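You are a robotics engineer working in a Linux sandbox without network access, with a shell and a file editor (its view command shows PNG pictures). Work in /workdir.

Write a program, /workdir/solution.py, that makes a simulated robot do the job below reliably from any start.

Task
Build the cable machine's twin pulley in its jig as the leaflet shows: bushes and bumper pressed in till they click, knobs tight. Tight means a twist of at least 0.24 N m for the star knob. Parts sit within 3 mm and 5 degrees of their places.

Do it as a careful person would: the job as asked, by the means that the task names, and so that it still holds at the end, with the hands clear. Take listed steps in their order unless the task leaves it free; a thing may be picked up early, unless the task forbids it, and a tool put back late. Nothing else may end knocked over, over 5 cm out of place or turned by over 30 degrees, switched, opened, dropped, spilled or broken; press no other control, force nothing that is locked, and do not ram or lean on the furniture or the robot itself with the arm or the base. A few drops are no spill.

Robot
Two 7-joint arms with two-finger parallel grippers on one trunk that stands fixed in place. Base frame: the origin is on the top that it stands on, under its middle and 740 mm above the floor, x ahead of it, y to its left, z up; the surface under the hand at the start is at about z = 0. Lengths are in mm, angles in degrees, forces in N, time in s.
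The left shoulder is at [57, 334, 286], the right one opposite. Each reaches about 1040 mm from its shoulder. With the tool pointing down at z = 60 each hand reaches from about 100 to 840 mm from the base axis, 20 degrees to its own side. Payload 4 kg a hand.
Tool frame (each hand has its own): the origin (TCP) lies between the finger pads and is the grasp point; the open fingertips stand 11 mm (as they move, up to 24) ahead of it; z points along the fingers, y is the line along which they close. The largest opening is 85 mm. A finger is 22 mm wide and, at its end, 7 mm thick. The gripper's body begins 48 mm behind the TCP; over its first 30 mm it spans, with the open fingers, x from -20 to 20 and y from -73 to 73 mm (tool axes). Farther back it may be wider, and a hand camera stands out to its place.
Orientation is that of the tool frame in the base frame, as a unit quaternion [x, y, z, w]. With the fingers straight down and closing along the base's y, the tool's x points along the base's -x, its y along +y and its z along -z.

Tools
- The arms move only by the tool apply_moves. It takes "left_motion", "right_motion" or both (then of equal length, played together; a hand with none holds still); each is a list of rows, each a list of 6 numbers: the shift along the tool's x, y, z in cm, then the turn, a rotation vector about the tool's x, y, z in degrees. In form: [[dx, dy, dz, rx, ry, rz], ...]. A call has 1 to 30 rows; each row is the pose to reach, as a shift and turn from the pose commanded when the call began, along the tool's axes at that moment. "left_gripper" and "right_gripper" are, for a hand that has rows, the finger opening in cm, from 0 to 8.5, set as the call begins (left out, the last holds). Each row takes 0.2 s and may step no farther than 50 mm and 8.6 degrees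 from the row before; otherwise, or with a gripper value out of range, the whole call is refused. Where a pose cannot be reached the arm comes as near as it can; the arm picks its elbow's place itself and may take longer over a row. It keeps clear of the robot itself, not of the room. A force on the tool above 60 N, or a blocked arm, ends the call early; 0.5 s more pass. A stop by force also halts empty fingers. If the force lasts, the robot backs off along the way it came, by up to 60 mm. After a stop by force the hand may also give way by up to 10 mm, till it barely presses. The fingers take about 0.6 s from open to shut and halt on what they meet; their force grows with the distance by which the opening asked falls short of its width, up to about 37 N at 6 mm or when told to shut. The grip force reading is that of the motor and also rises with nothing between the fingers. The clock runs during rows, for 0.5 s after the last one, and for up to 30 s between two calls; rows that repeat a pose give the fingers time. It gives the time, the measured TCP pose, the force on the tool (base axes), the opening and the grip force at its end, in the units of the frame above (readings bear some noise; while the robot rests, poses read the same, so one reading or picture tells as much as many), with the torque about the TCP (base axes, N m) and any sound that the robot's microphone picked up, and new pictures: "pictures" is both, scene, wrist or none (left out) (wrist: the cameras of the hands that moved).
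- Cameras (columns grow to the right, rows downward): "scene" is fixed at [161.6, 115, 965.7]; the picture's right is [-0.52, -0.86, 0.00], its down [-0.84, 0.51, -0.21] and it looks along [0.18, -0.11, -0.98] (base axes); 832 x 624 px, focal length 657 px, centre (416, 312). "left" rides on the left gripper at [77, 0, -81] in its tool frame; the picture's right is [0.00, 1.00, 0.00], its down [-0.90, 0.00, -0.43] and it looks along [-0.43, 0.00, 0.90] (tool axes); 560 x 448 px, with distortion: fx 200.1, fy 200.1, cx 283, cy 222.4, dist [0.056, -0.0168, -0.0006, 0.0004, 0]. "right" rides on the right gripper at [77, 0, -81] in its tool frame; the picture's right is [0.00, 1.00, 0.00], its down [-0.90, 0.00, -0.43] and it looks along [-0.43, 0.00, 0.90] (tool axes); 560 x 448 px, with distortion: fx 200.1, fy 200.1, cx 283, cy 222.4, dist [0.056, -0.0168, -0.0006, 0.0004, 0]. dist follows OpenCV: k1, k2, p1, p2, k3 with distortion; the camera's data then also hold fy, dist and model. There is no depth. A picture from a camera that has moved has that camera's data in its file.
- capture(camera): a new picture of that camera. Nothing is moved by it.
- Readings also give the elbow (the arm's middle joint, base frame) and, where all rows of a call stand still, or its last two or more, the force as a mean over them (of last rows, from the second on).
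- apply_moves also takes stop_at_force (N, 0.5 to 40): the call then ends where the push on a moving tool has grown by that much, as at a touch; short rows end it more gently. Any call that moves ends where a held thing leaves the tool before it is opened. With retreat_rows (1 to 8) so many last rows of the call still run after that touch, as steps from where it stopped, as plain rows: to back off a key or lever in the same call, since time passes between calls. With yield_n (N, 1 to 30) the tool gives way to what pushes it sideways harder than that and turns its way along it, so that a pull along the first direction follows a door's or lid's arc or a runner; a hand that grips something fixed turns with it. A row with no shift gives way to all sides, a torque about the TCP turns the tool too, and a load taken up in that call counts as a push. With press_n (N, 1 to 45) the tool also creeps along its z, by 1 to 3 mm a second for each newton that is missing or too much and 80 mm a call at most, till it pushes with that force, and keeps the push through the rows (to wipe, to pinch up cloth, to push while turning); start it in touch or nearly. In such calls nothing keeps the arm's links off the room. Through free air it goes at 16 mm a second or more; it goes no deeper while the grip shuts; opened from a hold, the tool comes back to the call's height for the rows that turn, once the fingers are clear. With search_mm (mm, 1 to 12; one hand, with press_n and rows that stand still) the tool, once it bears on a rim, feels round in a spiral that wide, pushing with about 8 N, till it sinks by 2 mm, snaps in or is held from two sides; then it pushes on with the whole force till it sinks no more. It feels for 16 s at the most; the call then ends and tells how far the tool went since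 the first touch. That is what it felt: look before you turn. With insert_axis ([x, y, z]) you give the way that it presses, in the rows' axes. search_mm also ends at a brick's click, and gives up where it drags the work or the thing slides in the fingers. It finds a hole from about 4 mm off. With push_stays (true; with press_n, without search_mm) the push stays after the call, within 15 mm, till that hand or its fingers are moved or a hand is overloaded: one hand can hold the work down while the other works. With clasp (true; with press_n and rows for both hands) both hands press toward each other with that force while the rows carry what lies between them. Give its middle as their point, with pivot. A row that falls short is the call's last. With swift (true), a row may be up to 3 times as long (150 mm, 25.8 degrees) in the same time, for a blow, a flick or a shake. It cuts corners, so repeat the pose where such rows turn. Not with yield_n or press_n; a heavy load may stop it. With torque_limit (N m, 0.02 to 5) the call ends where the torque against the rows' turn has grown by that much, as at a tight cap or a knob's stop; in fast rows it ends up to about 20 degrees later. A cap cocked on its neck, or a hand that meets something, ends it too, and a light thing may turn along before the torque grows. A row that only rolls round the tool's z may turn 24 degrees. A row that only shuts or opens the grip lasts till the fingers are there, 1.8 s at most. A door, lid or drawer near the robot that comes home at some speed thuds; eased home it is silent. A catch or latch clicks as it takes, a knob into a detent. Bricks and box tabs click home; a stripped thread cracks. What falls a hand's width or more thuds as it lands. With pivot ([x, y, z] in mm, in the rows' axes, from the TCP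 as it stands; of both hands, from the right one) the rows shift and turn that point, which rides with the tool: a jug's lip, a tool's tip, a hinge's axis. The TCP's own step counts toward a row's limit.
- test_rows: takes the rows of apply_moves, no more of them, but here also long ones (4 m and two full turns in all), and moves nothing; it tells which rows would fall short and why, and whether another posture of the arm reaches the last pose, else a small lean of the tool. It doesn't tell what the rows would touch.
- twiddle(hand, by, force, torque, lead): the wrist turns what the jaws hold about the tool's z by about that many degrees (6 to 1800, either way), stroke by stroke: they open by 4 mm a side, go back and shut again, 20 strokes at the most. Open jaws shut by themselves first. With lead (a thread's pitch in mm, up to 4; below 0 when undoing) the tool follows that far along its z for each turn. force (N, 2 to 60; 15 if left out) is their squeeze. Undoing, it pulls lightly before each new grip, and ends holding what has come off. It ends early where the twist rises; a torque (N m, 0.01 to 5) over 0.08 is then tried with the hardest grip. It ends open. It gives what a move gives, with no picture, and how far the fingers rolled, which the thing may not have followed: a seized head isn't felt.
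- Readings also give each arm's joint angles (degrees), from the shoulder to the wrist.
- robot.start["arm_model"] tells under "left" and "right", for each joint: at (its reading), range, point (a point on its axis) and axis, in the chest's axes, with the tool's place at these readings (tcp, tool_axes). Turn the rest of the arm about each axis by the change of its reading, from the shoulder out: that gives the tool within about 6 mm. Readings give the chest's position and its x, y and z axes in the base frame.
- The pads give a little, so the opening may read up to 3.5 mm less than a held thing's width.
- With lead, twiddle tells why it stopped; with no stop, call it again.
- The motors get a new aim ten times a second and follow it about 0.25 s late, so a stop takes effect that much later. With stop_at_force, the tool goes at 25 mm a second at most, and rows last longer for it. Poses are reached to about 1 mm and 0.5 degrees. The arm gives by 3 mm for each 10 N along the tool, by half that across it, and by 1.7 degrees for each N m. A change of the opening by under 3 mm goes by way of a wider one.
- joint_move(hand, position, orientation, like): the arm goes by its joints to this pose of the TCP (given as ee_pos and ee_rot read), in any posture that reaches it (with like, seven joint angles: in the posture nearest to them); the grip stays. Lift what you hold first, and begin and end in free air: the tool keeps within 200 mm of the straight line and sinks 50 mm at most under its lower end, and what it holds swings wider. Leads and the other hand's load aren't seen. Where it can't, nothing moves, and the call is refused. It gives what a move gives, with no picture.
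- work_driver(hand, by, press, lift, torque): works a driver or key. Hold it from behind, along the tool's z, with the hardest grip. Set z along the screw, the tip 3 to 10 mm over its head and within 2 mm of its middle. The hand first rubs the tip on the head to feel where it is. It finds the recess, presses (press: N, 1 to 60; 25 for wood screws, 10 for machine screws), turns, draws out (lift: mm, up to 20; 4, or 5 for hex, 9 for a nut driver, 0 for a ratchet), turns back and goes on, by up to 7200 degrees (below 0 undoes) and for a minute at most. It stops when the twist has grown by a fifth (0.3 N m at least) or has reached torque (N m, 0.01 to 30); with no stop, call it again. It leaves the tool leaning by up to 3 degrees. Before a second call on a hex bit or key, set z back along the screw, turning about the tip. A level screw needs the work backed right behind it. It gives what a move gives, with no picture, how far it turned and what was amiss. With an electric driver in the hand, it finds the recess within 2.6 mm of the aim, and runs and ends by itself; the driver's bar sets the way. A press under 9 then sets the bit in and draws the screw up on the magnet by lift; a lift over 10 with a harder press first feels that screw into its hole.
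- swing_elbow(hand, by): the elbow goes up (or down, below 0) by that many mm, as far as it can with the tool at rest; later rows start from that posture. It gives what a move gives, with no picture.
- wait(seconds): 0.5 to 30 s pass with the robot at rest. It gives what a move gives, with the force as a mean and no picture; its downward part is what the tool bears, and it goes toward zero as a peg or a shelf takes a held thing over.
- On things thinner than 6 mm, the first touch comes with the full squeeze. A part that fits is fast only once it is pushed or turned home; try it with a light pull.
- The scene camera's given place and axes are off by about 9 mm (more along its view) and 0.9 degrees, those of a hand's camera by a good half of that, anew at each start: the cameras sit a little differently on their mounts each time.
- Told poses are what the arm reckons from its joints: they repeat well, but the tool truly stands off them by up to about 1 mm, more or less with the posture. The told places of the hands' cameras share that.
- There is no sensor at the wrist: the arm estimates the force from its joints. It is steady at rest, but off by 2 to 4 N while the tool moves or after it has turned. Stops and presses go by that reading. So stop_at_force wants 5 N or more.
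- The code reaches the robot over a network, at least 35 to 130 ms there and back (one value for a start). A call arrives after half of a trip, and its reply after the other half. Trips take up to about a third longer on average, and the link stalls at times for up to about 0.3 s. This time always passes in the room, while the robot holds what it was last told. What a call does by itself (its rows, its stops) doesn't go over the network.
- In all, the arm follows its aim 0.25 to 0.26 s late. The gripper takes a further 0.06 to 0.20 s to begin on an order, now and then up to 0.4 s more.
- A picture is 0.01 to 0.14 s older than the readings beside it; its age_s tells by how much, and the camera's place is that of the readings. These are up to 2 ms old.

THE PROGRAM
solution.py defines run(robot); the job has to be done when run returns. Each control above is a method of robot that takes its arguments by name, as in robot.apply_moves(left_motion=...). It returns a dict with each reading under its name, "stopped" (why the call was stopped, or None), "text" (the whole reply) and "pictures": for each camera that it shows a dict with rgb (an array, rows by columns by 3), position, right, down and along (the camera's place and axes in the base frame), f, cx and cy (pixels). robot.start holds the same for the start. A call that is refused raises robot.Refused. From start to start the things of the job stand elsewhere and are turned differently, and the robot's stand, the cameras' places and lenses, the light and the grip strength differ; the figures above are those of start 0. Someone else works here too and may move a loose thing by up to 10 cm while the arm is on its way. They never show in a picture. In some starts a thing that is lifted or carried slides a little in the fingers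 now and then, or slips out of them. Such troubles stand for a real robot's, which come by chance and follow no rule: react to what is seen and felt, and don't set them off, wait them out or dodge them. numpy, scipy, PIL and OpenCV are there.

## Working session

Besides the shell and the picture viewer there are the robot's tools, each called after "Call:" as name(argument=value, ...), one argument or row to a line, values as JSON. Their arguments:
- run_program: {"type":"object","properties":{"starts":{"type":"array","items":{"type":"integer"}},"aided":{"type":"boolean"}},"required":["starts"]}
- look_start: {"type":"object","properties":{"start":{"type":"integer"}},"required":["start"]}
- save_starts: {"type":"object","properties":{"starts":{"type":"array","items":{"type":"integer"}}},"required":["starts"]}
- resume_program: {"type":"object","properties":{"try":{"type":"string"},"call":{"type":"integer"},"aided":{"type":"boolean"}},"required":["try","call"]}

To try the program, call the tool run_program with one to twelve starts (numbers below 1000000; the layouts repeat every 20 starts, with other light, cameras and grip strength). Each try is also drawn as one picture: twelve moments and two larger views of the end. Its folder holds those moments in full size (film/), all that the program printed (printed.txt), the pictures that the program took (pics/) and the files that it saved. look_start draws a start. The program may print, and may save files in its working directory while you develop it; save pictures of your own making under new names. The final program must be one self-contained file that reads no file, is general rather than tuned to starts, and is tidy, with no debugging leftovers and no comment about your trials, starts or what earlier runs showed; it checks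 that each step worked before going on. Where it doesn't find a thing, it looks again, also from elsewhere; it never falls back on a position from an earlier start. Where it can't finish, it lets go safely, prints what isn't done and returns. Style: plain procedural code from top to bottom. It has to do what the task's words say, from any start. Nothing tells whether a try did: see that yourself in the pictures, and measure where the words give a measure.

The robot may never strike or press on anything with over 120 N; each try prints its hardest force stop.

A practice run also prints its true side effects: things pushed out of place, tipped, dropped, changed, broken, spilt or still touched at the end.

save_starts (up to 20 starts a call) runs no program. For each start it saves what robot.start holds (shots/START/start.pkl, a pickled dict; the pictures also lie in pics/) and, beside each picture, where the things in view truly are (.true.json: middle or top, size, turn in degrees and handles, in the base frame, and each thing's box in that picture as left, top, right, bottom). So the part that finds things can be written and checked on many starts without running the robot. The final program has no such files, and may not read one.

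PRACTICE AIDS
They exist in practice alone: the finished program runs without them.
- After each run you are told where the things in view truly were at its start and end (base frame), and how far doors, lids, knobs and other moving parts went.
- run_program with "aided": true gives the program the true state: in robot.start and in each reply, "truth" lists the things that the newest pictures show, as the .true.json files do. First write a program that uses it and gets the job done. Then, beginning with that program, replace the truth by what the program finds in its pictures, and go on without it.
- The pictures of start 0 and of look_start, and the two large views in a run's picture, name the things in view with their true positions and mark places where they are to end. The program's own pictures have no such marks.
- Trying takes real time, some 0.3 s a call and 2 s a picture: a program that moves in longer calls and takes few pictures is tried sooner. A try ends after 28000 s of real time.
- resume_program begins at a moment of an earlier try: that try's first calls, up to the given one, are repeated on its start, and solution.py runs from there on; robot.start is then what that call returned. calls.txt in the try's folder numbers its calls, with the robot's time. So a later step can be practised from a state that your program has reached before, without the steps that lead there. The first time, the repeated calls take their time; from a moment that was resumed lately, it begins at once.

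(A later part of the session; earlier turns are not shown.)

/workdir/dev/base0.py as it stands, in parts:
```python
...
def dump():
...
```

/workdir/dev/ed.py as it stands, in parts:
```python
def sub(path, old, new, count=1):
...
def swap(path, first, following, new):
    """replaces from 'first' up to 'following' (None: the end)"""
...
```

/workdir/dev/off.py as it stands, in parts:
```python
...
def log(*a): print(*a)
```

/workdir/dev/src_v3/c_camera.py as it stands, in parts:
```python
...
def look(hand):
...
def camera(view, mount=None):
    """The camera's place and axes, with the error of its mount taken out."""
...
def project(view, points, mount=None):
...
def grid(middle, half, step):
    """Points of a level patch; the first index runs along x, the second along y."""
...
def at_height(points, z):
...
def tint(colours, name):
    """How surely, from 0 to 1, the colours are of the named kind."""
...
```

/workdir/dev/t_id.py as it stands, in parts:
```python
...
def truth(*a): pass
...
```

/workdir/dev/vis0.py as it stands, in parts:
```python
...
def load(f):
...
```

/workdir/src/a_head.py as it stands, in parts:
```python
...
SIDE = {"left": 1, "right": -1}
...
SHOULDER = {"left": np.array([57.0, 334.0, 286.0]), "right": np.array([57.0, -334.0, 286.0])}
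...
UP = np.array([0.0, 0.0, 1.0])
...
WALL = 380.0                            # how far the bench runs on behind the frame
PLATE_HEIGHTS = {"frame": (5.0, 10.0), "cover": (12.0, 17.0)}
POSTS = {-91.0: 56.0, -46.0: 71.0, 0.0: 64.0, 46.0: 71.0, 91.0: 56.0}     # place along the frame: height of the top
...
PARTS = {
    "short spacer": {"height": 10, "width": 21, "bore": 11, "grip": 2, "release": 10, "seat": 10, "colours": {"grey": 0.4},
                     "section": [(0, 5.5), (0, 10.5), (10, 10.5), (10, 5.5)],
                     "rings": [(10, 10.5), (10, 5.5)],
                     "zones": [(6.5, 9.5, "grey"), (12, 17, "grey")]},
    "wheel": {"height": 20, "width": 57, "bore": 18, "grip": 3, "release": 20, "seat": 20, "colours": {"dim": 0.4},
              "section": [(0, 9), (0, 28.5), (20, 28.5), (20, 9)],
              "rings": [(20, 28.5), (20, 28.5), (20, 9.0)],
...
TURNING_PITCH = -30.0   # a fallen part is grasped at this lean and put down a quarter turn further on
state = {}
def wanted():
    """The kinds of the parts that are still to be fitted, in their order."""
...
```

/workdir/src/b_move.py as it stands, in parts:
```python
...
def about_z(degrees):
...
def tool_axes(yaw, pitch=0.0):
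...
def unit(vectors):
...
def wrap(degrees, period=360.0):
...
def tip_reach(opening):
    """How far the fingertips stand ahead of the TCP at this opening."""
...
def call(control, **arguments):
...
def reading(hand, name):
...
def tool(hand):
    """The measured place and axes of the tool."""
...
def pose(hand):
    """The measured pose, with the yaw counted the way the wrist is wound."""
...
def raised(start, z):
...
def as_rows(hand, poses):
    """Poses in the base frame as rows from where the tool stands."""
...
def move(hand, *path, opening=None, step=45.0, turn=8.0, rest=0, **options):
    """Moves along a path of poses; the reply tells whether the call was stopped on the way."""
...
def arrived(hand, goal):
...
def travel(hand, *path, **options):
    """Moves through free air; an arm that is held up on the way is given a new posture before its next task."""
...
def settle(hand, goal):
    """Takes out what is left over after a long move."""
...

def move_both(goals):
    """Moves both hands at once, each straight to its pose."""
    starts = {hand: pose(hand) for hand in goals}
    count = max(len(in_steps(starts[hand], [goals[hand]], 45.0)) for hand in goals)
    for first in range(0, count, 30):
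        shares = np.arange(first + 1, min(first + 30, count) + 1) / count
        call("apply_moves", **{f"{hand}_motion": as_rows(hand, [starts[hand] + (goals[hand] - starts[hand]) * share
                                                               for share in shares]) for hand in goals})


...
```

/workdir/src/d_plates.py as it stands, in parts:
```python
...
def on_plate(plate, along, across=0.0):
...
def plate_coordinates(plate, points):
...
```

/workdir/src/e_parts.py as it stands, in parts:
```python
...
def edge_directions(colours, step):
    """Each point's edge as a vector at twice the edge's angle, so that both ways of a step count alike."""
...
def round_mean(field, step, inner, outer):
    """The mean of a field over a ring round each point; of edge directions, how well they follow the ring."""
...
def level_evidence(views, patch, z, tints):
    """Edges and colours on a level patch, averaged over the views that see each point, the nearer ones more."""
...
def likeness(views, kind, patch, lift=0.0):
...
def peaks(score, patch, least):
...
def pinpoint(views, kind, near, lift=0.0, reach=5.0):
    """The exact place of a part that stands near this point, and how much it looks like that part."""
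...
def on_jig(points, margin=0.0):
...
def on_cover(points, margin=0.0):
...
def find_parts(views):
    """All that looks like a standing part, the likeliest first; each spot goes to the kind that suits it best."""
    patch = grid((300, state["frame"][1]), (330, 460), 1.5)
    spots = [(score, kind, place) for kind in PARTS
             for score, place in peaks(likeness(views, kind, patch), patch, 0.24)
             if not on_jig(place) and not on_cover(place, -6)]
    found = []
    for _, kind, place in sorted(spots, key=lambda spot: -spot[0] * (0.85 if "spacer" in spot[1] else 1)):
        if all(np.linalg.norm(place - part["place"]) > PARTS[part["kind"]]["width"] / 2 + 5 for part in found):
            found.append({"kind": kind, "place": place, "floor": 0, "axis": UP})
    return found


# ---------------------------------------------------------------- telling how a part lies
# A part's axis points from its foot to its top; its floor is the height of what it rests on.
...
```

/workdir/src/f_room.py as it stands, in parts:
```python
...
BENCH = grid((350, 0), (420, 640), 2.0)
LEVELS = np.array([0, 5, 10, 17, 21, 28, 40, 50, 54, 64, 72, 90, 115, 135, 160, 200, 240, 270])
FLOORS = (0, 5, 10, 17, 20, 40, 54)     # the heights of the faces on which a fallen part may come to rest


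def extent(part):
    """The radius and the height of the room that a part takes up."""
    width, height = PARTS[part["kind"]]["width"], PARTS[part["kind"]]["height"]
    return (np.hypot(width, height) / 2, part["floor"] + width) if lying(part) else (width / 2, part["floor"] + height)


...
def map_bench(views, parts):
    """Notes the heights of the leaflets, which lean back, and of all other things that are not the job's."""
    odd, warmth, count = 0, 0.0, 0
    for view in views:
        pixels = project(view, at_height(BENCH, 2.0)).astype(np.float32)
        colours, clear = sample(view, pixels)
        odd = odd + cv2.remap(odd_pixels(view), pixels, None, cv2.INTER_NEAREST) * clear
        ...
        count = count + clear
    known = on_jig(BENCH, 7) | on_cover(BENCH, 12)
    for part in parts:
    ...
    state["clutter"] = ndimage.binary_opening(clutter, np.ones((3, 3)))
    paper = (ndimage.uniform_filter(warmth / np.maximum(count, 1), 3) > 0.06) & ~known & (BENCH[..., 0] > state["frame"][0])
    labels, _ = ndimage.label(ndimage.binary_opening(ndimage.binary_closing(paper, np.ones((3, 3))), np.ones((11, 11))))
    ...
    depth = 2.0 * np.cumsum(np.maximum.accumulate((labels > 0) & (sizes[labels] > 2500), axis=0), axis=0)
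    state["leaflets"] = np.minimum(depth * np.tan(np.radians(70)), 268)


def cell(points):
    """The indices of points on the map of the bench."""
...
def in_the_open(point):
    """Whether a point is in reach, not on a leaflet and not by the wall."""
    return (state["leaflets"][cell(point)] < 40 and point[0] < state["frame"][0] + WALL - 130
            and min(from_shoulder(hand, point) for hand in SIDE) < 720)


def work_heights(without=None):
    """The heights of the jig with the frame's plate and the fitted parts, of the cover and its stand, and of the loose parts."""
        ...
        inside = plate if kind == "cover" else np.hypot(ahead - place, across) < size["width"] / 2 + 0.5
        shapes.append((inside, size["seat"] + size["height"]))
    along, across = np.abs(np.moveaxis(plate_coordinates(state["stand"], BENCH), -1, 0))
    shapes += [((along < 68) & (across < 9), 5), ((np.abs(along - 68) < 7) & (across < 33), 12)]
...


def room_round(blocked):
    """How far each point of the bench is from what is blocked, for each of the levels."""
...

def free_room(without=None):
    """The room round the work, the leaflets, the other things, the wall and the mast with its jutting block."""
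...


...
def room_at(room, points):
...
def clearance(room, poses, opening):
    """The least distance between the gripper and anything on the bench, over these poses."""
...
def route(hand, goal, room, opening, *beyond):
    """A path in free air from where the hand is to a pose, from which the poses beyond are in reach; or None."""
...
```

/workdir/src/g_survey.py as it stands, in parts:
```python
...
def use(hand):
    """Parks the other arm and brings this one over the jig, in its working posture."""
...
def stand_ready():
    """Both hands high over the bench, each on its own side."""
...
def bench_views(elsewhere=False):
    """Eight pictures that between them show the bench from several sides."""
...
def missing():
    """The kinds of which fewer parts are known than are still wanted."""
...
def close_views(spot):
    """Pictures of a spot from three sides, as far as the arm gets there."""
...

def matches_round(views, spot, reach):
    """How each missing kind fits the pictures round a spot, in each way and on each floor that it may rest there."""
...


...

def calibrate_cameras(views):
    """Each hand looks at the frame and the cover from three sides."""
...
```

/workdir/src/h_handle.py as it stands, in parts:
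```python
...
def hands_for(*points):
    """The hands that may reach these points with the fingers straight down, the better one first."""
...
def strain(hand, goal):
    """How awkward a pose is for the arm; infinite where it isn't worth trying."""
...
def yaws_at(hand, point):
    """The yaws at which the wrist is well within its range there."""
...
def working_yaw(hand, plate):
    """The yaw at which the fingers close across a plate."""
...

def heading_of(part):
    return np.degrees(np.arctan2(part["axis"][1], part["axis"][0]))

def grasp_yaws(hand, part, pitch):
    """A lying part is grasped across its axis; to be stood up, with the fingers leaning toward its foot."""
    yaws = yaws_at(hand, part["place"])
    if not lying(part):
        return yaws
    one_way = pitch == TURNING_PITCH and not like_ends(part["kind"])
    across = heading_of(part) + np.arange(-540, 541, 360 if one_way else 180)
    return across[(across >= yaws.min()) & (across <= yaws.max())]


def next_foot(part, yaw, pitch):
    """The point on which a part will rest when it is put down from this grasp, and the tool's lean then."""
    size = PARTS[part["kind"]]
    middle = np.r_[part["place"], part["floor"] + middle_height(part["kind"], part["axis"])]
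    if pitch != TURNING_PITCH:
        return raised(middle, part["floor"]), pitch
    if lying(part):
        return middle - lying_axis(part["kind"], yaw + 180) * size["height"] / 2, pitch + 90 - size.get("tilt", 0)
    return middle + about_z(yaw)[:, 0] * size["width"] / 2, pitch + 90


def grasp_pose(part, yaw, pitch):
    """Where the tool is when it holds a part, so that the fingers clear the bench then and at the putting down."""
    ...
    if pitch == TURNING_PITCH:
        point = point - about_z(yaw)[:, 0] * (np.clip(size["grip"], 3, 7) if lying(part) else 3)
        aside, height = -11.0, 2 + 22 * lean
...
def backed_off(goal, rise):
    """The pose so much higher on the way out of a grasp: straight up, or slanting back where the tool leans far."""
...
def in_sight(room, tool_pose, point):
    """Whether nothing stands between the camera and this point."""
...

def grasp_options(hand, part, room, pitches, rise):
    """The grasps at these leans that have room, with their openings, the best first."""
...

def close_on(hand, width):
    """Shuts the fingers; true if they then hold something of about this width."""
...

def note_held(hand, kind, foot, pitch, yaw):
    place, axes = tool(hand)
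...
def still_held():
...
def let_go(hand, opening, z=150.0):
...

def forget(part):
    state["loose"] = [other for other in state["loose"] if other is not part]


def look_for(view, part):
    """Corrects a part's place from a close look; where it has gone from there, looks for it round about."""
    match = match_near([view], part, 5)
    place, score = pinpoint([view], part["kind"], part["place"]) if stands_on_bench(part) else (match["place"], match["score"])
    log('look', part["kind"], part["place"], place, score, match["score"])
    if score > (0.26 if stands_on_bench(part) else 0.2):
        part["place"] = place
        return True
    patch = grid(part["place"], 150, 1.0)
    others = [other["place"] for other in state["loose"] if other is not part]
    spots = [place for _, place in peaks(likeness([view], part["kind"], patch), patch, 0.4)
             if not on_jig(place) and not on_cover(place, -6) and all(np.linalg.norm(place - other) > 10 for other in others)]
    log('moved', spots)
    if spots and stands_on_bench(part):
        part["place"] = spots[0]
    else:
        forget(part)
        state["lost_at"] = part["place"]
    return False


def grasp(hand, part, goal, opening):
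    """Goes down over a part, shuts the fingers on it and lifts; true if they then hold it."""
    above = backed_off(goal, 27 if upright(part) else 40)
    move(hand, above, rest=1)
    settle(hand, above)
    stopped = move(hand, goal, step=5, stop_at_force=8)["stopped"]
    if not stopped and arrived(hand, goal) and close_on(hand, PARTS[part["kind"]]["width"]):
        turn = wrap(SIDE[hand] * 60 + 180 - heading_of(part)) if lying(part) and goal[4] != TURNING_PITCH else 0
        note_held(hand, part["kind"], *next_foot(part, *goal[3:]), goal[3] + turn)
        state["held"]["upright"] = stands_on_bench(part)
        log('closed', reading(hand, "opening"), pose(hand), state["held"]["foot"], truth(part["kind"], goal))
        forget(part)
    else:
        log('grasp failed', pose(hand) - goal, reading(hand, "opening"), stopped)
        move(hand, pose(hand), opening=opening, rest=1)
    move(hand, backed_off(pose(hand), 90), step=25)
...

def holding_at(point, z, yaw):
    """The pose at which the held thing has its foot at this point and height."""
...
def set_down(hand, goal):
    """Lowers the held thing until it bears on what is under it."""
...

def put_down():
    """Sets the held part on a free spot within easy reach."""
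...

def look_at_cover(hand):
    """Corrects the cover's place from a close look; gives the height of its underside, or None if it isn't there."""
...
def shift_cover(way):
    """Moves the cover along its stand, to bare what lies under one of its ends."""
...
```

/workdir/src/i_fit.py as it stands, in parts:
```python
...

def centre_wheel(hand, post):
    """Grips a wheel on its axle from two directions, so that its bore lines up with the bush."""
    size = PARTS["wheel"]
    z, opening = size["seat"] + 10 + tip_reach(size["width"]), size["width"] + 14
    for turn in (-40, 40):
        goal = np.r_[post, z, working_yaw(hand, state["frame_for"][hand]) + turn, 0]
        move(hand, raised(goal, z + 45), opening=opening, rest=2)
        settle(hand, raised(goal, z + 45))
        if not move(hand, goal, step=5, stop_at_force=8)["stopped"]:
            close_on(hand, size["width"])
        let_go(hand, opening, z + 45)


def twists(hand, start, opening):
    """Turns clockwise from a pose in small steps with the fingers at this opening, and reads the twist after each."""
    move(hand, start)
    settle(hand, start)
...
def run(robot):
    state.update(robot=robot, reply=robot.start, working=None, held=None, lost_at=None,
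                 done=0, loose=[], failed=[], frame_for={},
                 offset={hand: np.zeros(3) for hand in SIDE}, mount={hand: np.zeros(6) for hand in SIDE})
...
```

```bash
cd /workdir; python3 - <<'E'
exec(open('/workdir/dev/ed.py').read())
sub('a_head.py','"section": [(0, 9), (0, 28.5), (20, 28.5), (20, 9)],','"section": [(0, 9), (0, 28.5), (20, 28.5), (20, 25), (20, 9)],')
sub('e_parts.py','''"place": place, "floor": 0, "axis": UP})''','''"place": place, "floor": 0, "axis": UP, "standing": True})''')
swap('e_parts.py','# ---------------------------------------------------------------- telling how a part lies',None,'''# ---------------------------------------------------------------- how a part lies
# A part's axis points from its foot to its top and its floor is the height of its lowest point.
# It is "standing" if it is known to be upright and flat on the bench.

def upright(part):
    return part["axis"][2] > 0.9


def lying(part):
    return abs(part["axis"][2]) < 0.9


def heading_of(axis):
    return np.degrees(np.arctan2(axis[1], axis[0]))


def section(kind):
    """The part's section, as (along its axis, radius) from its middle."""
    return np.array(PARTS[kind]["section"], float) - [PARTS[kind]["height"] / 2, 0]


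def like_ends(kind):
    return np.array_equal(section(kind), section(kind)[::-1] * [-1, 1])


def middle_height(kind, axis):
    """How high a part's middle is above its lowest point."""
    along, radius = section(kind).T
    return (radius * np.hypot(*axis[:2]) - along * axis[2]).max()


def middle_of(part):
    return np.r_[part["place"], part["floor"] + middle_height(part["kind"], part["axis"])]


def lying_axis(kind, heading):
    tilt, heading = np.radians([PARTS[kind].get("tilt", 0), heading])
    return np.r_[np.cos(tilt) * np.cos(heading), np.cos(tilt) * np.sin(heading), np.sin(tilt)]
''')
# room
sub('f_room.py','''LEVELS = np.array([0, 5, 10, 17, 21,''','''LEVELS = np.array([0, 5, 10, 12, 17, 21,''')
sub('f_room.py','''FLOORS = (0, 5, 10, 17, 20, 40, 54)     # the heights of the faces on which a fallen part may come to rest
''','')
sub('f_room.py','''    return (np.hypot(width, height) / 2, part["floor"] + width) if lying(part) else (width / 2, part["floor"] + height)
''','''    level, rise = np.hypot(*part["axis"][:2]), abs(part["axis"][2])
    return np.hypot(width, height * level) / 2, part["floor"] + width * level + height * rise
''')
sub('f_room.py','> 0.06) & ~known','> 0.035) & ~known')
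sub('f_room.py','''    state["leaflets"] = np.minimum(depth * np.tan(np.radians(70)), 268)''','''    state["leaflets"] = np.maximum(state["leaflets"], np.minimum(depth * np.tan(np.radians(70)), 268))''')
sub('f_room.py','''    """Whether a point is in reach, not on a leaflet and not by the wall."""
    return (state["leaflets"][cell(point)] < 40 and point[0] < state["frame"][0] + WALL - 130
''','''    """Whether a point is in reach, and neither on a leaflet nor by the wall nor on the mast."""
    return (state["leaflets"][cell(point)] < 40 and 20 < point[0] < state["frame"][0] + WALL - 130 and np.hypot(*point) > 55
''')
sub('f_room.py','''        shapes.append((inside, size["seat"] + size["height"]))
''','''        shapes += [(inside, size["seat"] + size["height"]), (np.hypot(ahead - place, across) < 5.5, POSTS[place])]
''')
sub('f_room.py','''def free_room(without=None):''','''def work_room():
    heights = work_heights()
    return room_round([heights > level for level in LEVELS])


def free_room(without=None):''')
open('src/f_search.py','w').write('''

# ---------------------------------------------------------------- recognising a part that has fallen

def all_axes(kind):
    """Directions all round, some 18 degrees apart; a part with like ends is never upside down."""
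    return [np.array([np.sin(tilt) * np.cos(heading), np.sin(tilt) * np.sin(heading), np.cos(tilt)])
            for tilt in np.radians(np.arange(0, 91 if like_ends(kind) else 181, 18))
            for heading in np.linspace(0, 2 * np.pi, max(round(20 * np.sin(tilt)), 1), endpoint=False)]


def visible_edges(kind, axis, eye):
    """Points on the rims and sides that show from the direction eye, about the part's middle, and the way each edge runs."""
    corners, across = section(kind), unit(np.cross(axis, eye))
    faces, points, ways = np.diff(corners, axis=0), [], []
    for i, (along, radius) in enumerate(corners):
        angles = np.linspace(0, 2 * np.pi, int(3 * radius), endpoint=False)[:, None]
        out = np.cos(angles) * across + np.sin(angles) * np.cross(axis, across)
        beside = faces[max(i - 1, 0):i + 1]
        facing = [(rise * out - spread * axis) @ eye > 0.05 * np.hypot(rise, spread) for rise, spread in beside]
        hollow = len(beside) == 2 and np.linalg.det(beside) > 0
        out = out[np.all(facing, 0) if hollow else np.any(facing, 0)]
        points.append(along * axis + radius * out)
        ways.append(np.cross(axis, out))
    for corner, face in zip(corners, faces):
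        count = int(face[0] * np.linalg.norm(np.cross(axis, eye)) / 2)
        line = corner + (np.arange(count)[:, None] + 0.5) / max(count, 1) * face
        for side in (-1, 1):
            points.append(line @ [axis, side * across])
            ways.append(np.tile(face @ [axis, side * across], (count, 1)))
    return np.concatenate(points), unit(np.concatenate(ways))


def shape_scores(views, kind, axis, middles, blur):
    """How well a part's edges and colours fit the pictures, blurred by so many pixels, at each of some nearby points."""
    middle = middles.mean(0)
    edges, colours, count, total = 0.0, 0.0, 0, 0
    for view in views:
        fields = view.setdefault("fields", {})
        if blur not in fields:
            fields[blur] = edge_directions(view["image"], 0.6 / blur).astype(np.float32)
        if kind not in fields:
            fields[kind] = [tint(view["image"], name).astype(np.float32) / share for name, share in PARTS[kind]["colours"].items()]
        points, ways = (values[::round(blur / 0.6)] for values in visible_edges(kind, axis, unit(camera(view)[0] - middle)))
        outline, ahead, inside = project(view, middle + [points, points + 0.1 * ways, 0.75 * points]).astype(np.float32)
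        shifts = (project(view, middles) - project(view, middle)).astype(np.float32)[:, None]
        right, down = unit(ahead - outline).T
        seen = cv2.remap(fields[blur], outline + shifts, None, cv2.INTER_LINEAR)
        clear = cv2.remap(view["clear"], outline + shifts, None, cv2.INTER_NEAREST)
        edges = edges + (seen[..., 0] * clear) @ (right ** 2 - down ** 2) - (seen[..., 1] * clear) @ (2 * right * down)
        colours = colours + np.array([(cv2.remap(field, inside + shifts, None, cv2.INTER_LINEAR) * clear).sum(1)
                                      for field in fields[kind]])
        count, total = count + clear.sum(1), total + len(points)
    count = np.maximum(count, 0.75 * total)
    return edges / count * np.minimum(colours / count, 1).prod(0)


def best_match(views, room, kind, axis, middles, blur):
    """The best of those middles at which a part is clear of the work and yet borne by it or by the bench."""
    size = np.array([PARTS[kind]["height"], PARTS[kind]["width"]]) / 2
    depth = (size / np.maximum([abs(axis[2]), np.hypot(*axis[:2])], 1e-3)).min()
    floor = middles[:, 2] - middle_height(kind, axis)
    possible = (floor > -1.5) & (room_at(room, at_height(middles, floor - 2)) < np.hypot(*size))
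    possible &= (room_at(room, middles) > size.min() - 3) & (room_at(room, middles - (depth - 5) * UP) > 0)
    middles = middles[possible] if possible.any() else middles[:1]
    scores = shape_scores(views, kind, axis, middles, blur) if possible.any() else np.zeros(1)
    return {"kind": kind, "axis": axis, "middle": middles[scores.argmax()], "score": float(scores.max())}


def score_of(match):
    return match["score"]


def refine(views, room, match):
    """Shifts and tips a match in ever finer steps to where it fits best."""
    cube = np.stack(np.meshgrid(*[np.arange(-2, 3)] * 3), -1).reshape(-1, 3)
    for blur, step, turn in ((1.5, 1.5, 0.16), (1.5, 1, 0.12), (1.5, 1, 0.08), (0.6, 0.7, 0.08), (0.6, 0.5, 0.05), (0.6, 0.4, 0.04)):
        aside = np.linalg.svd(match["axis"][None])[2][1:]
        match = max((best_match(views, room, match["kind"], axis, match["middle"] + step * cube, blur)
                     for axis in unit(match["axis"] + turn * grid((0, 0), 1, 1).reshape(-1, 2) @ aside)), key=score_of)
    return match


def shows_wheel_top(views, place):
    """Whether a wheel that lies flat on the bench shows the rings that only its top has."""
    edges = level_evidence(views, grid(place, 30, 0.5), PARTS["wheel"]["height"], ())["edges"]
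    return round_mean(edges, 0.5, 22, 25.5)[60, 60] > 0.15


def as_part(views, room, match):
    """A part that touches nothing lies flat on the bench; at the work, whose edges may mislead, a match counts for less."""
    kind, axis, middle = match["kind"], match["axis"], match["middle"]
    part = {"kind": kind, "place": middle[:2], "floor": max(middle[2] - middle_height(kind, axis), 0), "axis": axis,
            "standing": False, "score": match["score"]}
    flat = max((UP, -UP, lying_axis(kind, heading_of(axis))), key=lambda way: way @ axis)
    if room_at(room, raised(middle, 2)) < extent(part)[0] + 1:
        part["score"] -= 0.15 if "spacer" in kind else 0.05
    elif flat @ axis > 0.9:
        part.update(floor=0, axis=flat)
        if kind == "wheel" and not lying(part):
            part["axis"] = UP if shows_wheel_top(views, part["place"]) else -UP
        part["standing"] = upright(part)
    part["score"] -= 0.06 * sum(np.linalg.norm(goal[:2] - part["place"]) < 15 for _, goal in state["failed"])
    return part


def recognise(views, kinds, spot, reach):
    """The part of these kinds, in any pose, that fits the pictures best within some 15 mm more than reach of a spot."""
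    room, chosen = work_room(), []
    offsets = np.concatenate([at_height(grid((0, 0), 15, 3.0).reshape(-1, 2), floor) for floor in range(0, 57, 4)])
    matches = [best_match(views, room, kind, axis, np.r_[tile, middle_height(kind, axis)] + offsets, 1.5)
               for tile in grid(spot, reach, 33.0).reshape(-1, 2) for kind in kinds for axis in all_axes(kind)]
    for match in sorted(matches, key=score_of, reverse=True):
        if len(chosen) < 20 and sum(np.linalg.norm(match["middle"] - other["middle"]) < 10 for other in chosen) < 5:
            chosen.append(match)
    return max((as_part(views, room, refine(views, room, match)) for match in chosen), key=score_of)
''')
# survey
sub('b_move.py','''def move_both(goals):
    """Moves both hands at once, each straight to its pose."""''','''def move_both(goals):
    """Moves both hands at once, each straight to its pose, with the fingers wide open and so out of the cameras' way."""''')
sub('b_move.py','''        call("apply_moves", **{f"{hand}_motion": as_rows(hand, [starts[hand] + (goals[hand] - starts[hand]) * share
                                                               for share in shares]) for hand in goals})
''','''        rows = {hand: as_rows(hand, [starts[hand] + (goals[hand] - starts[hand]) * share for share in shares]) for hand in goals}
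        call("apply_moves", left_motion=rows["left"], right_motion=rows["right"], left_gripper=8.5, right_gripper=8.5)
''')
swap('g_survey.py','def matches_round','def calibrate_cameras','''def note_found(part):
    state["loose"].append(part)
    state["clutter"] &= np.linalg.norm(BENCH - part["place"], axis=-1) > extent(part)[0] + 11


def examine(spots, reach=0):
    """Looks closely at one spot after another while parts are missing, and notes each that shows plainly;
    gives the doubtful ones."""
    doubtful = []
    for spot in spots:
        if missing() and (reach or all(np.linalg.norm(spot - part["place"]) > extent(part)[0] + 4 for part in state["loose"])):
            views = close_views(spot)
            if views:
                part = recognise(views, missing(), spot, reach)
                log('CLOSE', len(views), spot, reach, state["done"], part)
                if part["score"] > 0.32:
                    note_found(part)
                else:
                    doubtful.append(part)
    return doubtful


def survey(elsewhere=False):
    """Looks the bench over again. Gives the spots that look like a missing part and, once one has been lost,
    those with a new thing of a part's size, the nearest to the loss first."""
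    stand_ready()
    views = bench_views(elsewhere)
    map_bench(views, state["loose"])
    spots = [part["place"] for part in find_parts(views) if part["kind"] in missing()]
    if state["lost_at"] is not None:
        labels, count = ndimage.label(state["clutter"] & ~state["first_clutter"])
        blobs = [BENCH[labels == label] for label in range(1, count + 1)]
        spots += [blob.mean(0) for blob in blobs if 20 < len(blob) < 1500]
        spots.sort(key=from_loss)
    log('survey', missing(), np.round([spot for spot in spots if in_the_open(spot)][:8]).tolist())
    return [spot for spot in spots if in_the_open(spot)][:8]


def from_loss(spot):
    return 0 if state["lost_at"] is None else np.linalg.norm(spot - state["lost_at"])


''')
# handle
p='h_handle.py'
swap(p,'def heading_of','def grasp_pose','''def grasp_yaws(hand, part, pitch):
    """A lying part is grasped across its axis; to be stood up, with the fingers leaning toward its foot."""
    yaws = yaws_at(hand, part["place"])
    if not lying(part):
        return yaws
    one_way = pitch == TURNING_PITCH and not like_ends(part["kind"])
    across = heading_of(part["axis"]) + np.arange(-540, 541, 360 if one_way else 180)
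    return across[(across >= yaws.min()) & (across <= yaws.max())]


def next_foot(part, yaw, pitch):
    """The point on which a part will rest when it is put down from this grasp, and the tool's lean then."""
    size, middle = PARTS[part["kind"]], middle_of(part)
    if pitch != TURNING_PITCH:
        return raised(middle, part["floor"]), pitch
    if lying(part):
        return middle - lying_axis(part["kind"], yaw + 180) * size["height"] / 2, pitch + 90 - size.get("tilt", 0)
    return middle + about_z(yaw)[:, 0] * size["width"] / 2, pitch + 90


''')
sub(p,'''(np.clip(size["grip"], 3, 7) if lying(part) else 3)''','''(np.clip(size["grip"], 3, 7) if lying(part) else max(size["width"] / 2 - 13, 3))''')
swap(p,'def grasp_options','def close_on','''def grasp_poses(hand, part, pitches, makeshift):
    """The proper grasps at these leans; or the makeshift ones, which are askew, off the middle or higher up."""
    if not makeshift:
        return [grasp_pose(part, yaw, pitch) for pitch in pitches for yaw in grasp_yaws(hand, part, pitch)]
    size = PARTS[part["kind"]]
    spare = middle_height(part["kind"], part["axis"]) - 3.5 if lying(part) else size["height"] - 3 - size["grip"]
    return [grasp_pose(part, yaw, pitch) + np.r_[about_z(yaw) @ [aside, 0, rise], 0, 0]
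            for pitch in pitches for yaw in yaws_at(hand, part["place"])
            for aside in (0, -6, 6) for rise in (0, 2.5, 5, 10, 15, 22) if rise <= spare]


def grasp_options(hand, part, room, goals):
    """Those of the grasps that have room, with their openings, the best first."""
    size, options = PARTS[part["kind"]], []
    for goal in [goal for goal in goals if strain(hand, goal) < np.inf and clearance(room, [goal], size["width"]) > 0]:
        skew = min(abs(about_z(goal[3])[:, 1] @ part["axis"]), 1)
        span = size["height"] * skew + size["width"] * np.sqrt(1 - skew ** 2)
        flaws = abs(span - size["width"]) / 2 + np.linalg.norm(goal - grasp_pose(part, *goal[3:])) / 2 + strain(hand, goal)
        for spare in (16, 8):
            gap = clearance(room, [backed_off(goal, z) for z in (0, 30, 70)], span + spare)
            if gap > 2:
                seen = in_sight(room, backed_off(goal, 70), np.r_[part["place"], extent(part)[1]])
                options.append((min(gap, 14) + spare / 3 + 20 * seen - flaws, goal, span + spare))
    return [option[1:] for option in sorted(options, key=lambda option: -option[0])]


def plan_grasp(part, target):
    """A hand, a grasp, an opening and a path to it: one that rights a fallen part, else straight down, else leaning."""
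    room, tried = free_room(part), list(state["failed"])
    hands = dict.fromkeys(hands_for(part["place"], target) + hands_for(part["place"]) + list(SIDE))
    choices = [([TURNING_PITCH], False)] * int(part["floor"] < 2 and not upright(part))
    choices += [([0], False), ([15, -15, 28, -25], False), ([0], True), ([42, 55], False), ([65], False), ([20, -20], True)]
    for pitches, makeshift in choices:
        for hand in hands:
            limit = len(tried) + 4
            for goal, opening in grasp_options(hand, part, room, grasp_poses(hand, part, pitches, makeshift)):
                if len(tried) < limit and all(name != hand or np.abs(goal - other).max() > 12 for name, other in tried):
                    tried.append((hand, goal))
                    use(hand)
                    path = route(hand, backed_off(goal, 150 - goal[2]), room, opening, goal)
                    if path:
                        return hand, goal, opening, path
    return None


''')
swap(p,'def close_on','def note_held','''def close_on(hand, *widths):
    """Shuts the fingers; true if they then hold something about as wide as one of these."""
    move(hand, pose(hand), opening=0, rest=1)
    return min(widths) - 8 < reading(hand, "opening") < max(widths) + 4


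''')
swap(p,'def forget','def holding_at','''def forget(part):
    state["loose"] = [other for other in state["loose"] if other is not part]


def give_up_on(part):
    forget(part)
    state["lost_at"] = part["place"]


def look_for(view, part):
    """Corrects a part's place from a close look; where it has gone from there, looks for it round about."""
    if part["standing"]:
        place, score = pinpoint([view], part["kind"], part["place"])
    else:
        middles = at_height(grid(part["place"], 4, 1.0).reshape(-1, 2), middle_of(part)[2])
        scores = shape_scores([view], part["kind"], part["axis"], middles, 0.6)
        place, score = middles[scores.argmax(), :2], scores.max()
    log('look', part["kind"], part["place"], place, score)
    if score > (0.26 if part["standing"] else 0.18):
        part["place"] = place
        return True
    patch = grid(part["place"], 150, 1.0)
    others = [other["place"] for other in state["loose"] if other is not part]
    spots = [place for _, place in peaks(likeness([view], part["kind"], patch), patch, 0.4)
             if not on_jig(place) and not on_cover(place, -6) and all(np.linalg.norm(place - other) > 10 for other in others)]
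    log('moved', spots)
    if spots and part["standing"]:
        part["place"] = spots[0]
    else:
        give_up_on(part)
    return False


def grasp(hand, part, goal, opening):
    """Goes down over a part, shuts the fingers on it and lifts; true if they then hold it."""
    width, above = PARTS[part["kind"]]["width"], backed_off(goal, 27 if part["standing"] else 40)
    move(hand, above, rest=1)
    settle(hand, above)
    stopped = move(hand, goal, step=5, stop_at_force=8)["stopped"]
    if not stopped and arrived(hand, goal) and close_on(hand, width, width if part["standing"] else opening - 8):
        turn = wrap(SIDE[hand] * 60 + 180 - heading_of(part["axis"])) if lying(part) and goal[4] != TURNING_PITCH else 0
        note_held(hand, part["kind"], *next_foot(part, *goal[3:]), goal[3] + turn)
        state["held"].update(standing=part["standing"], axis=tool(hand)[1].T @ part["axis"])
        log('closed', reading(hand, "opening"), pose(hand), state["held"]["foot"], truth(part["kind"], goal))
        forget(part)
    else:
        log('grasp failed', pose(hand) - goal, reading(hand, "opening"), stopped)
        move(hand, pose(hand), opening=opening, rest=1)
    move(hand, backed_off(pose(hand), 90), step=25)
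    return still_held()


def pick_up(part, target):
    """Grasps and lifts a part; true if it is then in the hand."""
    plan = plan_grasp(part, target)
    if plan is None and "cover" in wanted() and part["floor"] < 2 and on_cover(part["place"], 15):
        shift_cover(-np.sign(plate_coordinates(state["stand"], part["place"])[0]))
        plan = plan_grasp(part, target)
    if plan is None and part["standing"]:
        raise RuntimeError(f"no way to reach the {part['kind']}")
    if plan is None:
        log('NO PLAN')
        state["failed"].append((None, part["place"]))
        give_up_on(part)
        return False
    hand, goal, opening, path = plan
    way_back, planned_at = [*path[::-1], pose(hand)], part["place"]
    log('plan', hand, goal, opening, len(path))
    if not travel(hand, *path, backed_off(goal, 70), opening=opening, rest=2):
        state["failed"].append((hand, goal))
        return False
    if look_for(look(hand), part):
        if grasp(hand, part, goal + np.r_[part["place"] - planned_at, 0, 0, 0], opening):
            return True
        part["misses"] = part.get("misses", 0) + 1
        if part["misses"] > 1:
            state["failed"].append((hand, goal))
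            give_up_on(part)
    elif not part["standing"]:
        state["failed"].append((hand, goal))
    if goal[4]:
        move(hand, *way_back)
    return False


''')
swap(p,'def put_down','def look_at_cover','''def find_again(held, spot, goal):
    """Notes how a part lies that has been put down; a wheel on its rim looks the same from both sides."""
    if held["standing"]:
        state["loose"].append({"kind": held["kind"], "place": spot, "floor": 0, "axis": UP, "standing": True})
        return
    count, state["lost_at"] = len(state["loose"]), spot
    examine([spot])
    for part in state["loose"][count:]:
        if part["kind"] == "wheel" and lying(part) and part["axis"] @ tool_axes(*goal[3:]) @ held["axis"] < 0:
            part["axis"] = -part["axis"]


def put_down():
    """Sets the held part on a free spot within easy reach."""
    held, room = state["held"], free_room()
    hand, opening = held["hand"], held["opening"] + 12
    spots = BENCH[::8, ::8].reshape(-1, 2)
    merit = np.minimum(room[0, ::8, ::8].ravel(), 70) - np.linalg.norm(spots - pose(hand)[:2], axis=1) / 12
    easy = (np.abs(np.linalg.norm(spots - SHOULDER[hand][:2], axis=1) - 400) < 110) & (spots[:, 0] > 170)
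    easy &= (spots[:, 0] < state["frame"][0] + 40) & (np.abs(spots[:, 1] - state["frame"][1]) < 330)
    for spot in spots[np.argsort(-(merit - 1000 * ~easy))[:60:3]]:
        goals = [holding_at(spot, 0, yaw) for yaw in yaws_at(hand, spot)[::2]]
        goals = [goal for goal in goals if strain(hand, goal) < np.inf and clearance(room, [goal], opening) > 6]
        goals.sort(key=lambda goal: strain(hand, goal) + abs(wrap(goal[3] - held["yaw"])) / (60 if held["pitch"] else 10))
        for goal in goals[:4:2]:
            path = route(hand, goal + [0, 0, 90, 0, 0], room, opening, goal)
            if not path:
                continue
            way_back = [*path[::-1], pose(hand)]
            log('put down', goal, len(path))
            move(hand, *path, step=30)
            if arrived(hand, path[-1]) and set_down(hand, goal):
                log('  bears', pose(hand) - goal)
                let_go(hand, opening, path[-1][2])
                if goal[4]:
                    move(hand, *way_back)
                find_again(held, spot, goal)
                return
            move(hand, *way_back)
            if not still_held():
                return
    raise RuntimeError(f"no free spot for the {held['kind']}")


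def search(kind):
    """Looks for a missing part: on the bench near its loss, on the jig and the cover, farther off, from elsewhere and,
    if it is low enough, under each end of the cover. Failing that, takes the best of the doubtful finds."""
    spots = survey()
    doubtful = examine([spot for spot in spots if from_loss(spot) < 300])
    if state["lost_at"] is not None:
        stations = [on_plate(state[plate], along) for plate in ("frame", "cover") for along in (-85, 0, 85)]
        doubtful += examine(sorted(stations, key=from_loss), 33)
    examine([spot for spot in spots if from_loss(spot) >= 300])
    if kind in missing():
        doubtful += examine([spot for spot in survey(elsewhere=True) if from_loss(spot) < 300])
    for way in (1, -1):
        if kind in missing() and PARTS[kind]["height"] < PLATE_HEIGHTS["cover"][0]:
            shift_cover(way)
            examine([spot for spot in survey() if on_cover(spot, 60)])
    if kind in missing():
        doubtful = [part for part in doubtful if part["kind"] == kind and part["score"] > 0.17]
        if state["lost_at"] is None or not doubtful:
            raise RuntimeError(f"a {kind} is nowhere to be seen")
        note_found(max(doubtful, key=score_of))


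def fetch(kind, target):
    """Ends with such a part upright in the middle of a hand that points straight down and reaches the target."""
    for _ in range(12):
        if kind in missing():
            search(kind)
        parts = [part for part in state["loose"] if part["kind"] == kind]
        part = min(parts, key=lambda part: np.linalg.norm(part["place"] - target) + 1000 * part["standing"])
        if pick_up(part, target):
            held = state["held"]
            if held["standing"] and held["pitch"] == 0 and abs(held["foot"][0]) < 3 and held["hand"] in hands_for(target):
                return
            put_down()
    raise RuntimeError(f"the {kind} can't be picked up")


''')
p='i_fit.py'
swap(p,'def centre_wheel','def twists','''def centre_wheel(hand, post):
    """Grips a wheel on its axle from two directions and stirs it a little, so that the bush finds its bore."""
    size = PARTS["wheel"]
    z, opening = size["seat"] + 10 + tip_reach(size["width"]), size["width"] + 14
    stir = [[radius * np.cos(angle), radius * np.sin(angle), 0, 0, 0, 0]
            for radius in (0.1, 0.18) for angle in np.arange(14) * np.pi / 6] + [[0] * 6]
    for turn in (-40, 40):
        goal = np.r_[post, z, working_yaw(hand, state["frame_for"][hand]) + turn, 0]
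        move(hand, raised(goal, z + 45), opening=opening, rest=2)
        settle(hand, raised(goal, z + 45))
        if not move(hand, goal, step=5, stop_at_force=8)["stopped"] and close_on(hand, size["width"]):
            call("apply_moves", **{f"{hand}_motion": [[float(value) for value in row] for row in stir]})
        let_go(hand, opening, z + 45)


''')
sub(p,'''done=0, loose=[], failed=[], frame_for={},''','''done=0, loose=[], failed=[], frame_for={}, leaflets=0,''')
E
ls src; grep -n 'stands_on_bench\|"upright"\|match_near\|match_shape\|new_spots' src/*.py; ./build.sh
cat > dev/t_rec.py <<'E'
"""recognise + grasp options on the saved cases: t_rec.py k"""
exec(open('/workdir/dev/off.py').read())
import time
cv2.setNumThreads(1)
def load_case(f):
    c=pickle.load(open(f,'rb')); state.update(c['state'])
    for p in state['loose']: p['standing']=True
    for v in c['views']: v['image']=v['image'].astype(np.float32)
    return c
if __name__=='__main__':
  k=int(sys.argv[1]); out=sys.argv[2]; os.makedirs(out,exist_ok=True)
  for f in open('dev/cases.txt').read().split()[k::2]:
    g=out+'/'+os.path.basename(f)
    if os.path.exists(g): continue
    c=load_case(f); state['failed']=[]
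    if not c['truth'] and not any(x in c['kinds'][0] for x in ('spacer','wheel','knob')): continue
    t=time.time(); p=recognise(c['views'],c['kinds'],c['spot'],33 if c['reach'] else 0); plan=None
    if p['score']>0.25:
        state['clutter'] &= np.linalg.norm(BENCH - p["place"], axis=-1) > extent(p)[0] + 11
        room=free_room(); choices = [([TURNING_PITCH], False)] * int(p["floor"] < 2 and not upright(p))+[([0], False), ([15, -15, 28, -25], False), ([0], True), ([42, 55], False), ([65], False), ([20, -20], True)]
        for ch in choices:
            o=sum((grasp_options(h,p,room,grasp_poses(h,p,*ch)) for h in SIDE),[])
            if o: plan=(ch[0][0],ch[1],len(o)); break
    pickle.dump(dict(part=p,plan=plan,truth=c['truth'],time=time.time()-t),open(g,'wb'))
E
(OMP_NUM_THREADS=1 python3 dev/t_rec.py 0 dev/e3 & OMP_NUM_THREADS=1 python3 dev/t_rec.py 1 dev/e3 & wait) > /tmp/e3.log 2>&1 &
sleep 60; cat /tmp/e3.log; ls dev/e3 | wc -l
```

```text
a_head.py
b_move.py
c_camera.py
d_plates.py
e_parts.py
f_room.py
f_search.py
g_survey.py
h_handle.py
i_fit.py
9
```

```bash
cd /workdir; cat /tmp/e3.log | tail -30; ls dev/e3; wc -l src/*.py; ps aux | grep t_rec | head
```

```text
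023_start0_0158.pkl
023_start0_0262.pkl
023_start0_0338.pkl
023_start10_0131.pkl
023_start11_0125.pkl
023_start11_0190.pkl
023_start11_0200.pkl
023_start11_0210.pkl
023_start11_0220.pkl
023_start11_0230.pkl
023_start11_0240.pkl
023_start11_0271.pkl
023_start11_0425.pkl
023_start11_0580.pkl
023_start11_0644.pkl
   72 src/a_head.py
  164 src/b_move.py
   91 src/c_camera.py
  108 src/d_plates.py
  130 src/e_parts.py
  136 src/f_room.py
  116 src/f_search.py
  153 src/g_survey.py
  385 src/h_handle.py
  232 src/i_fit.py
 1587 total
agent     7753  0.0  0.0   4320  2680 ?        S    15:25   0:00 grep t_rec
```

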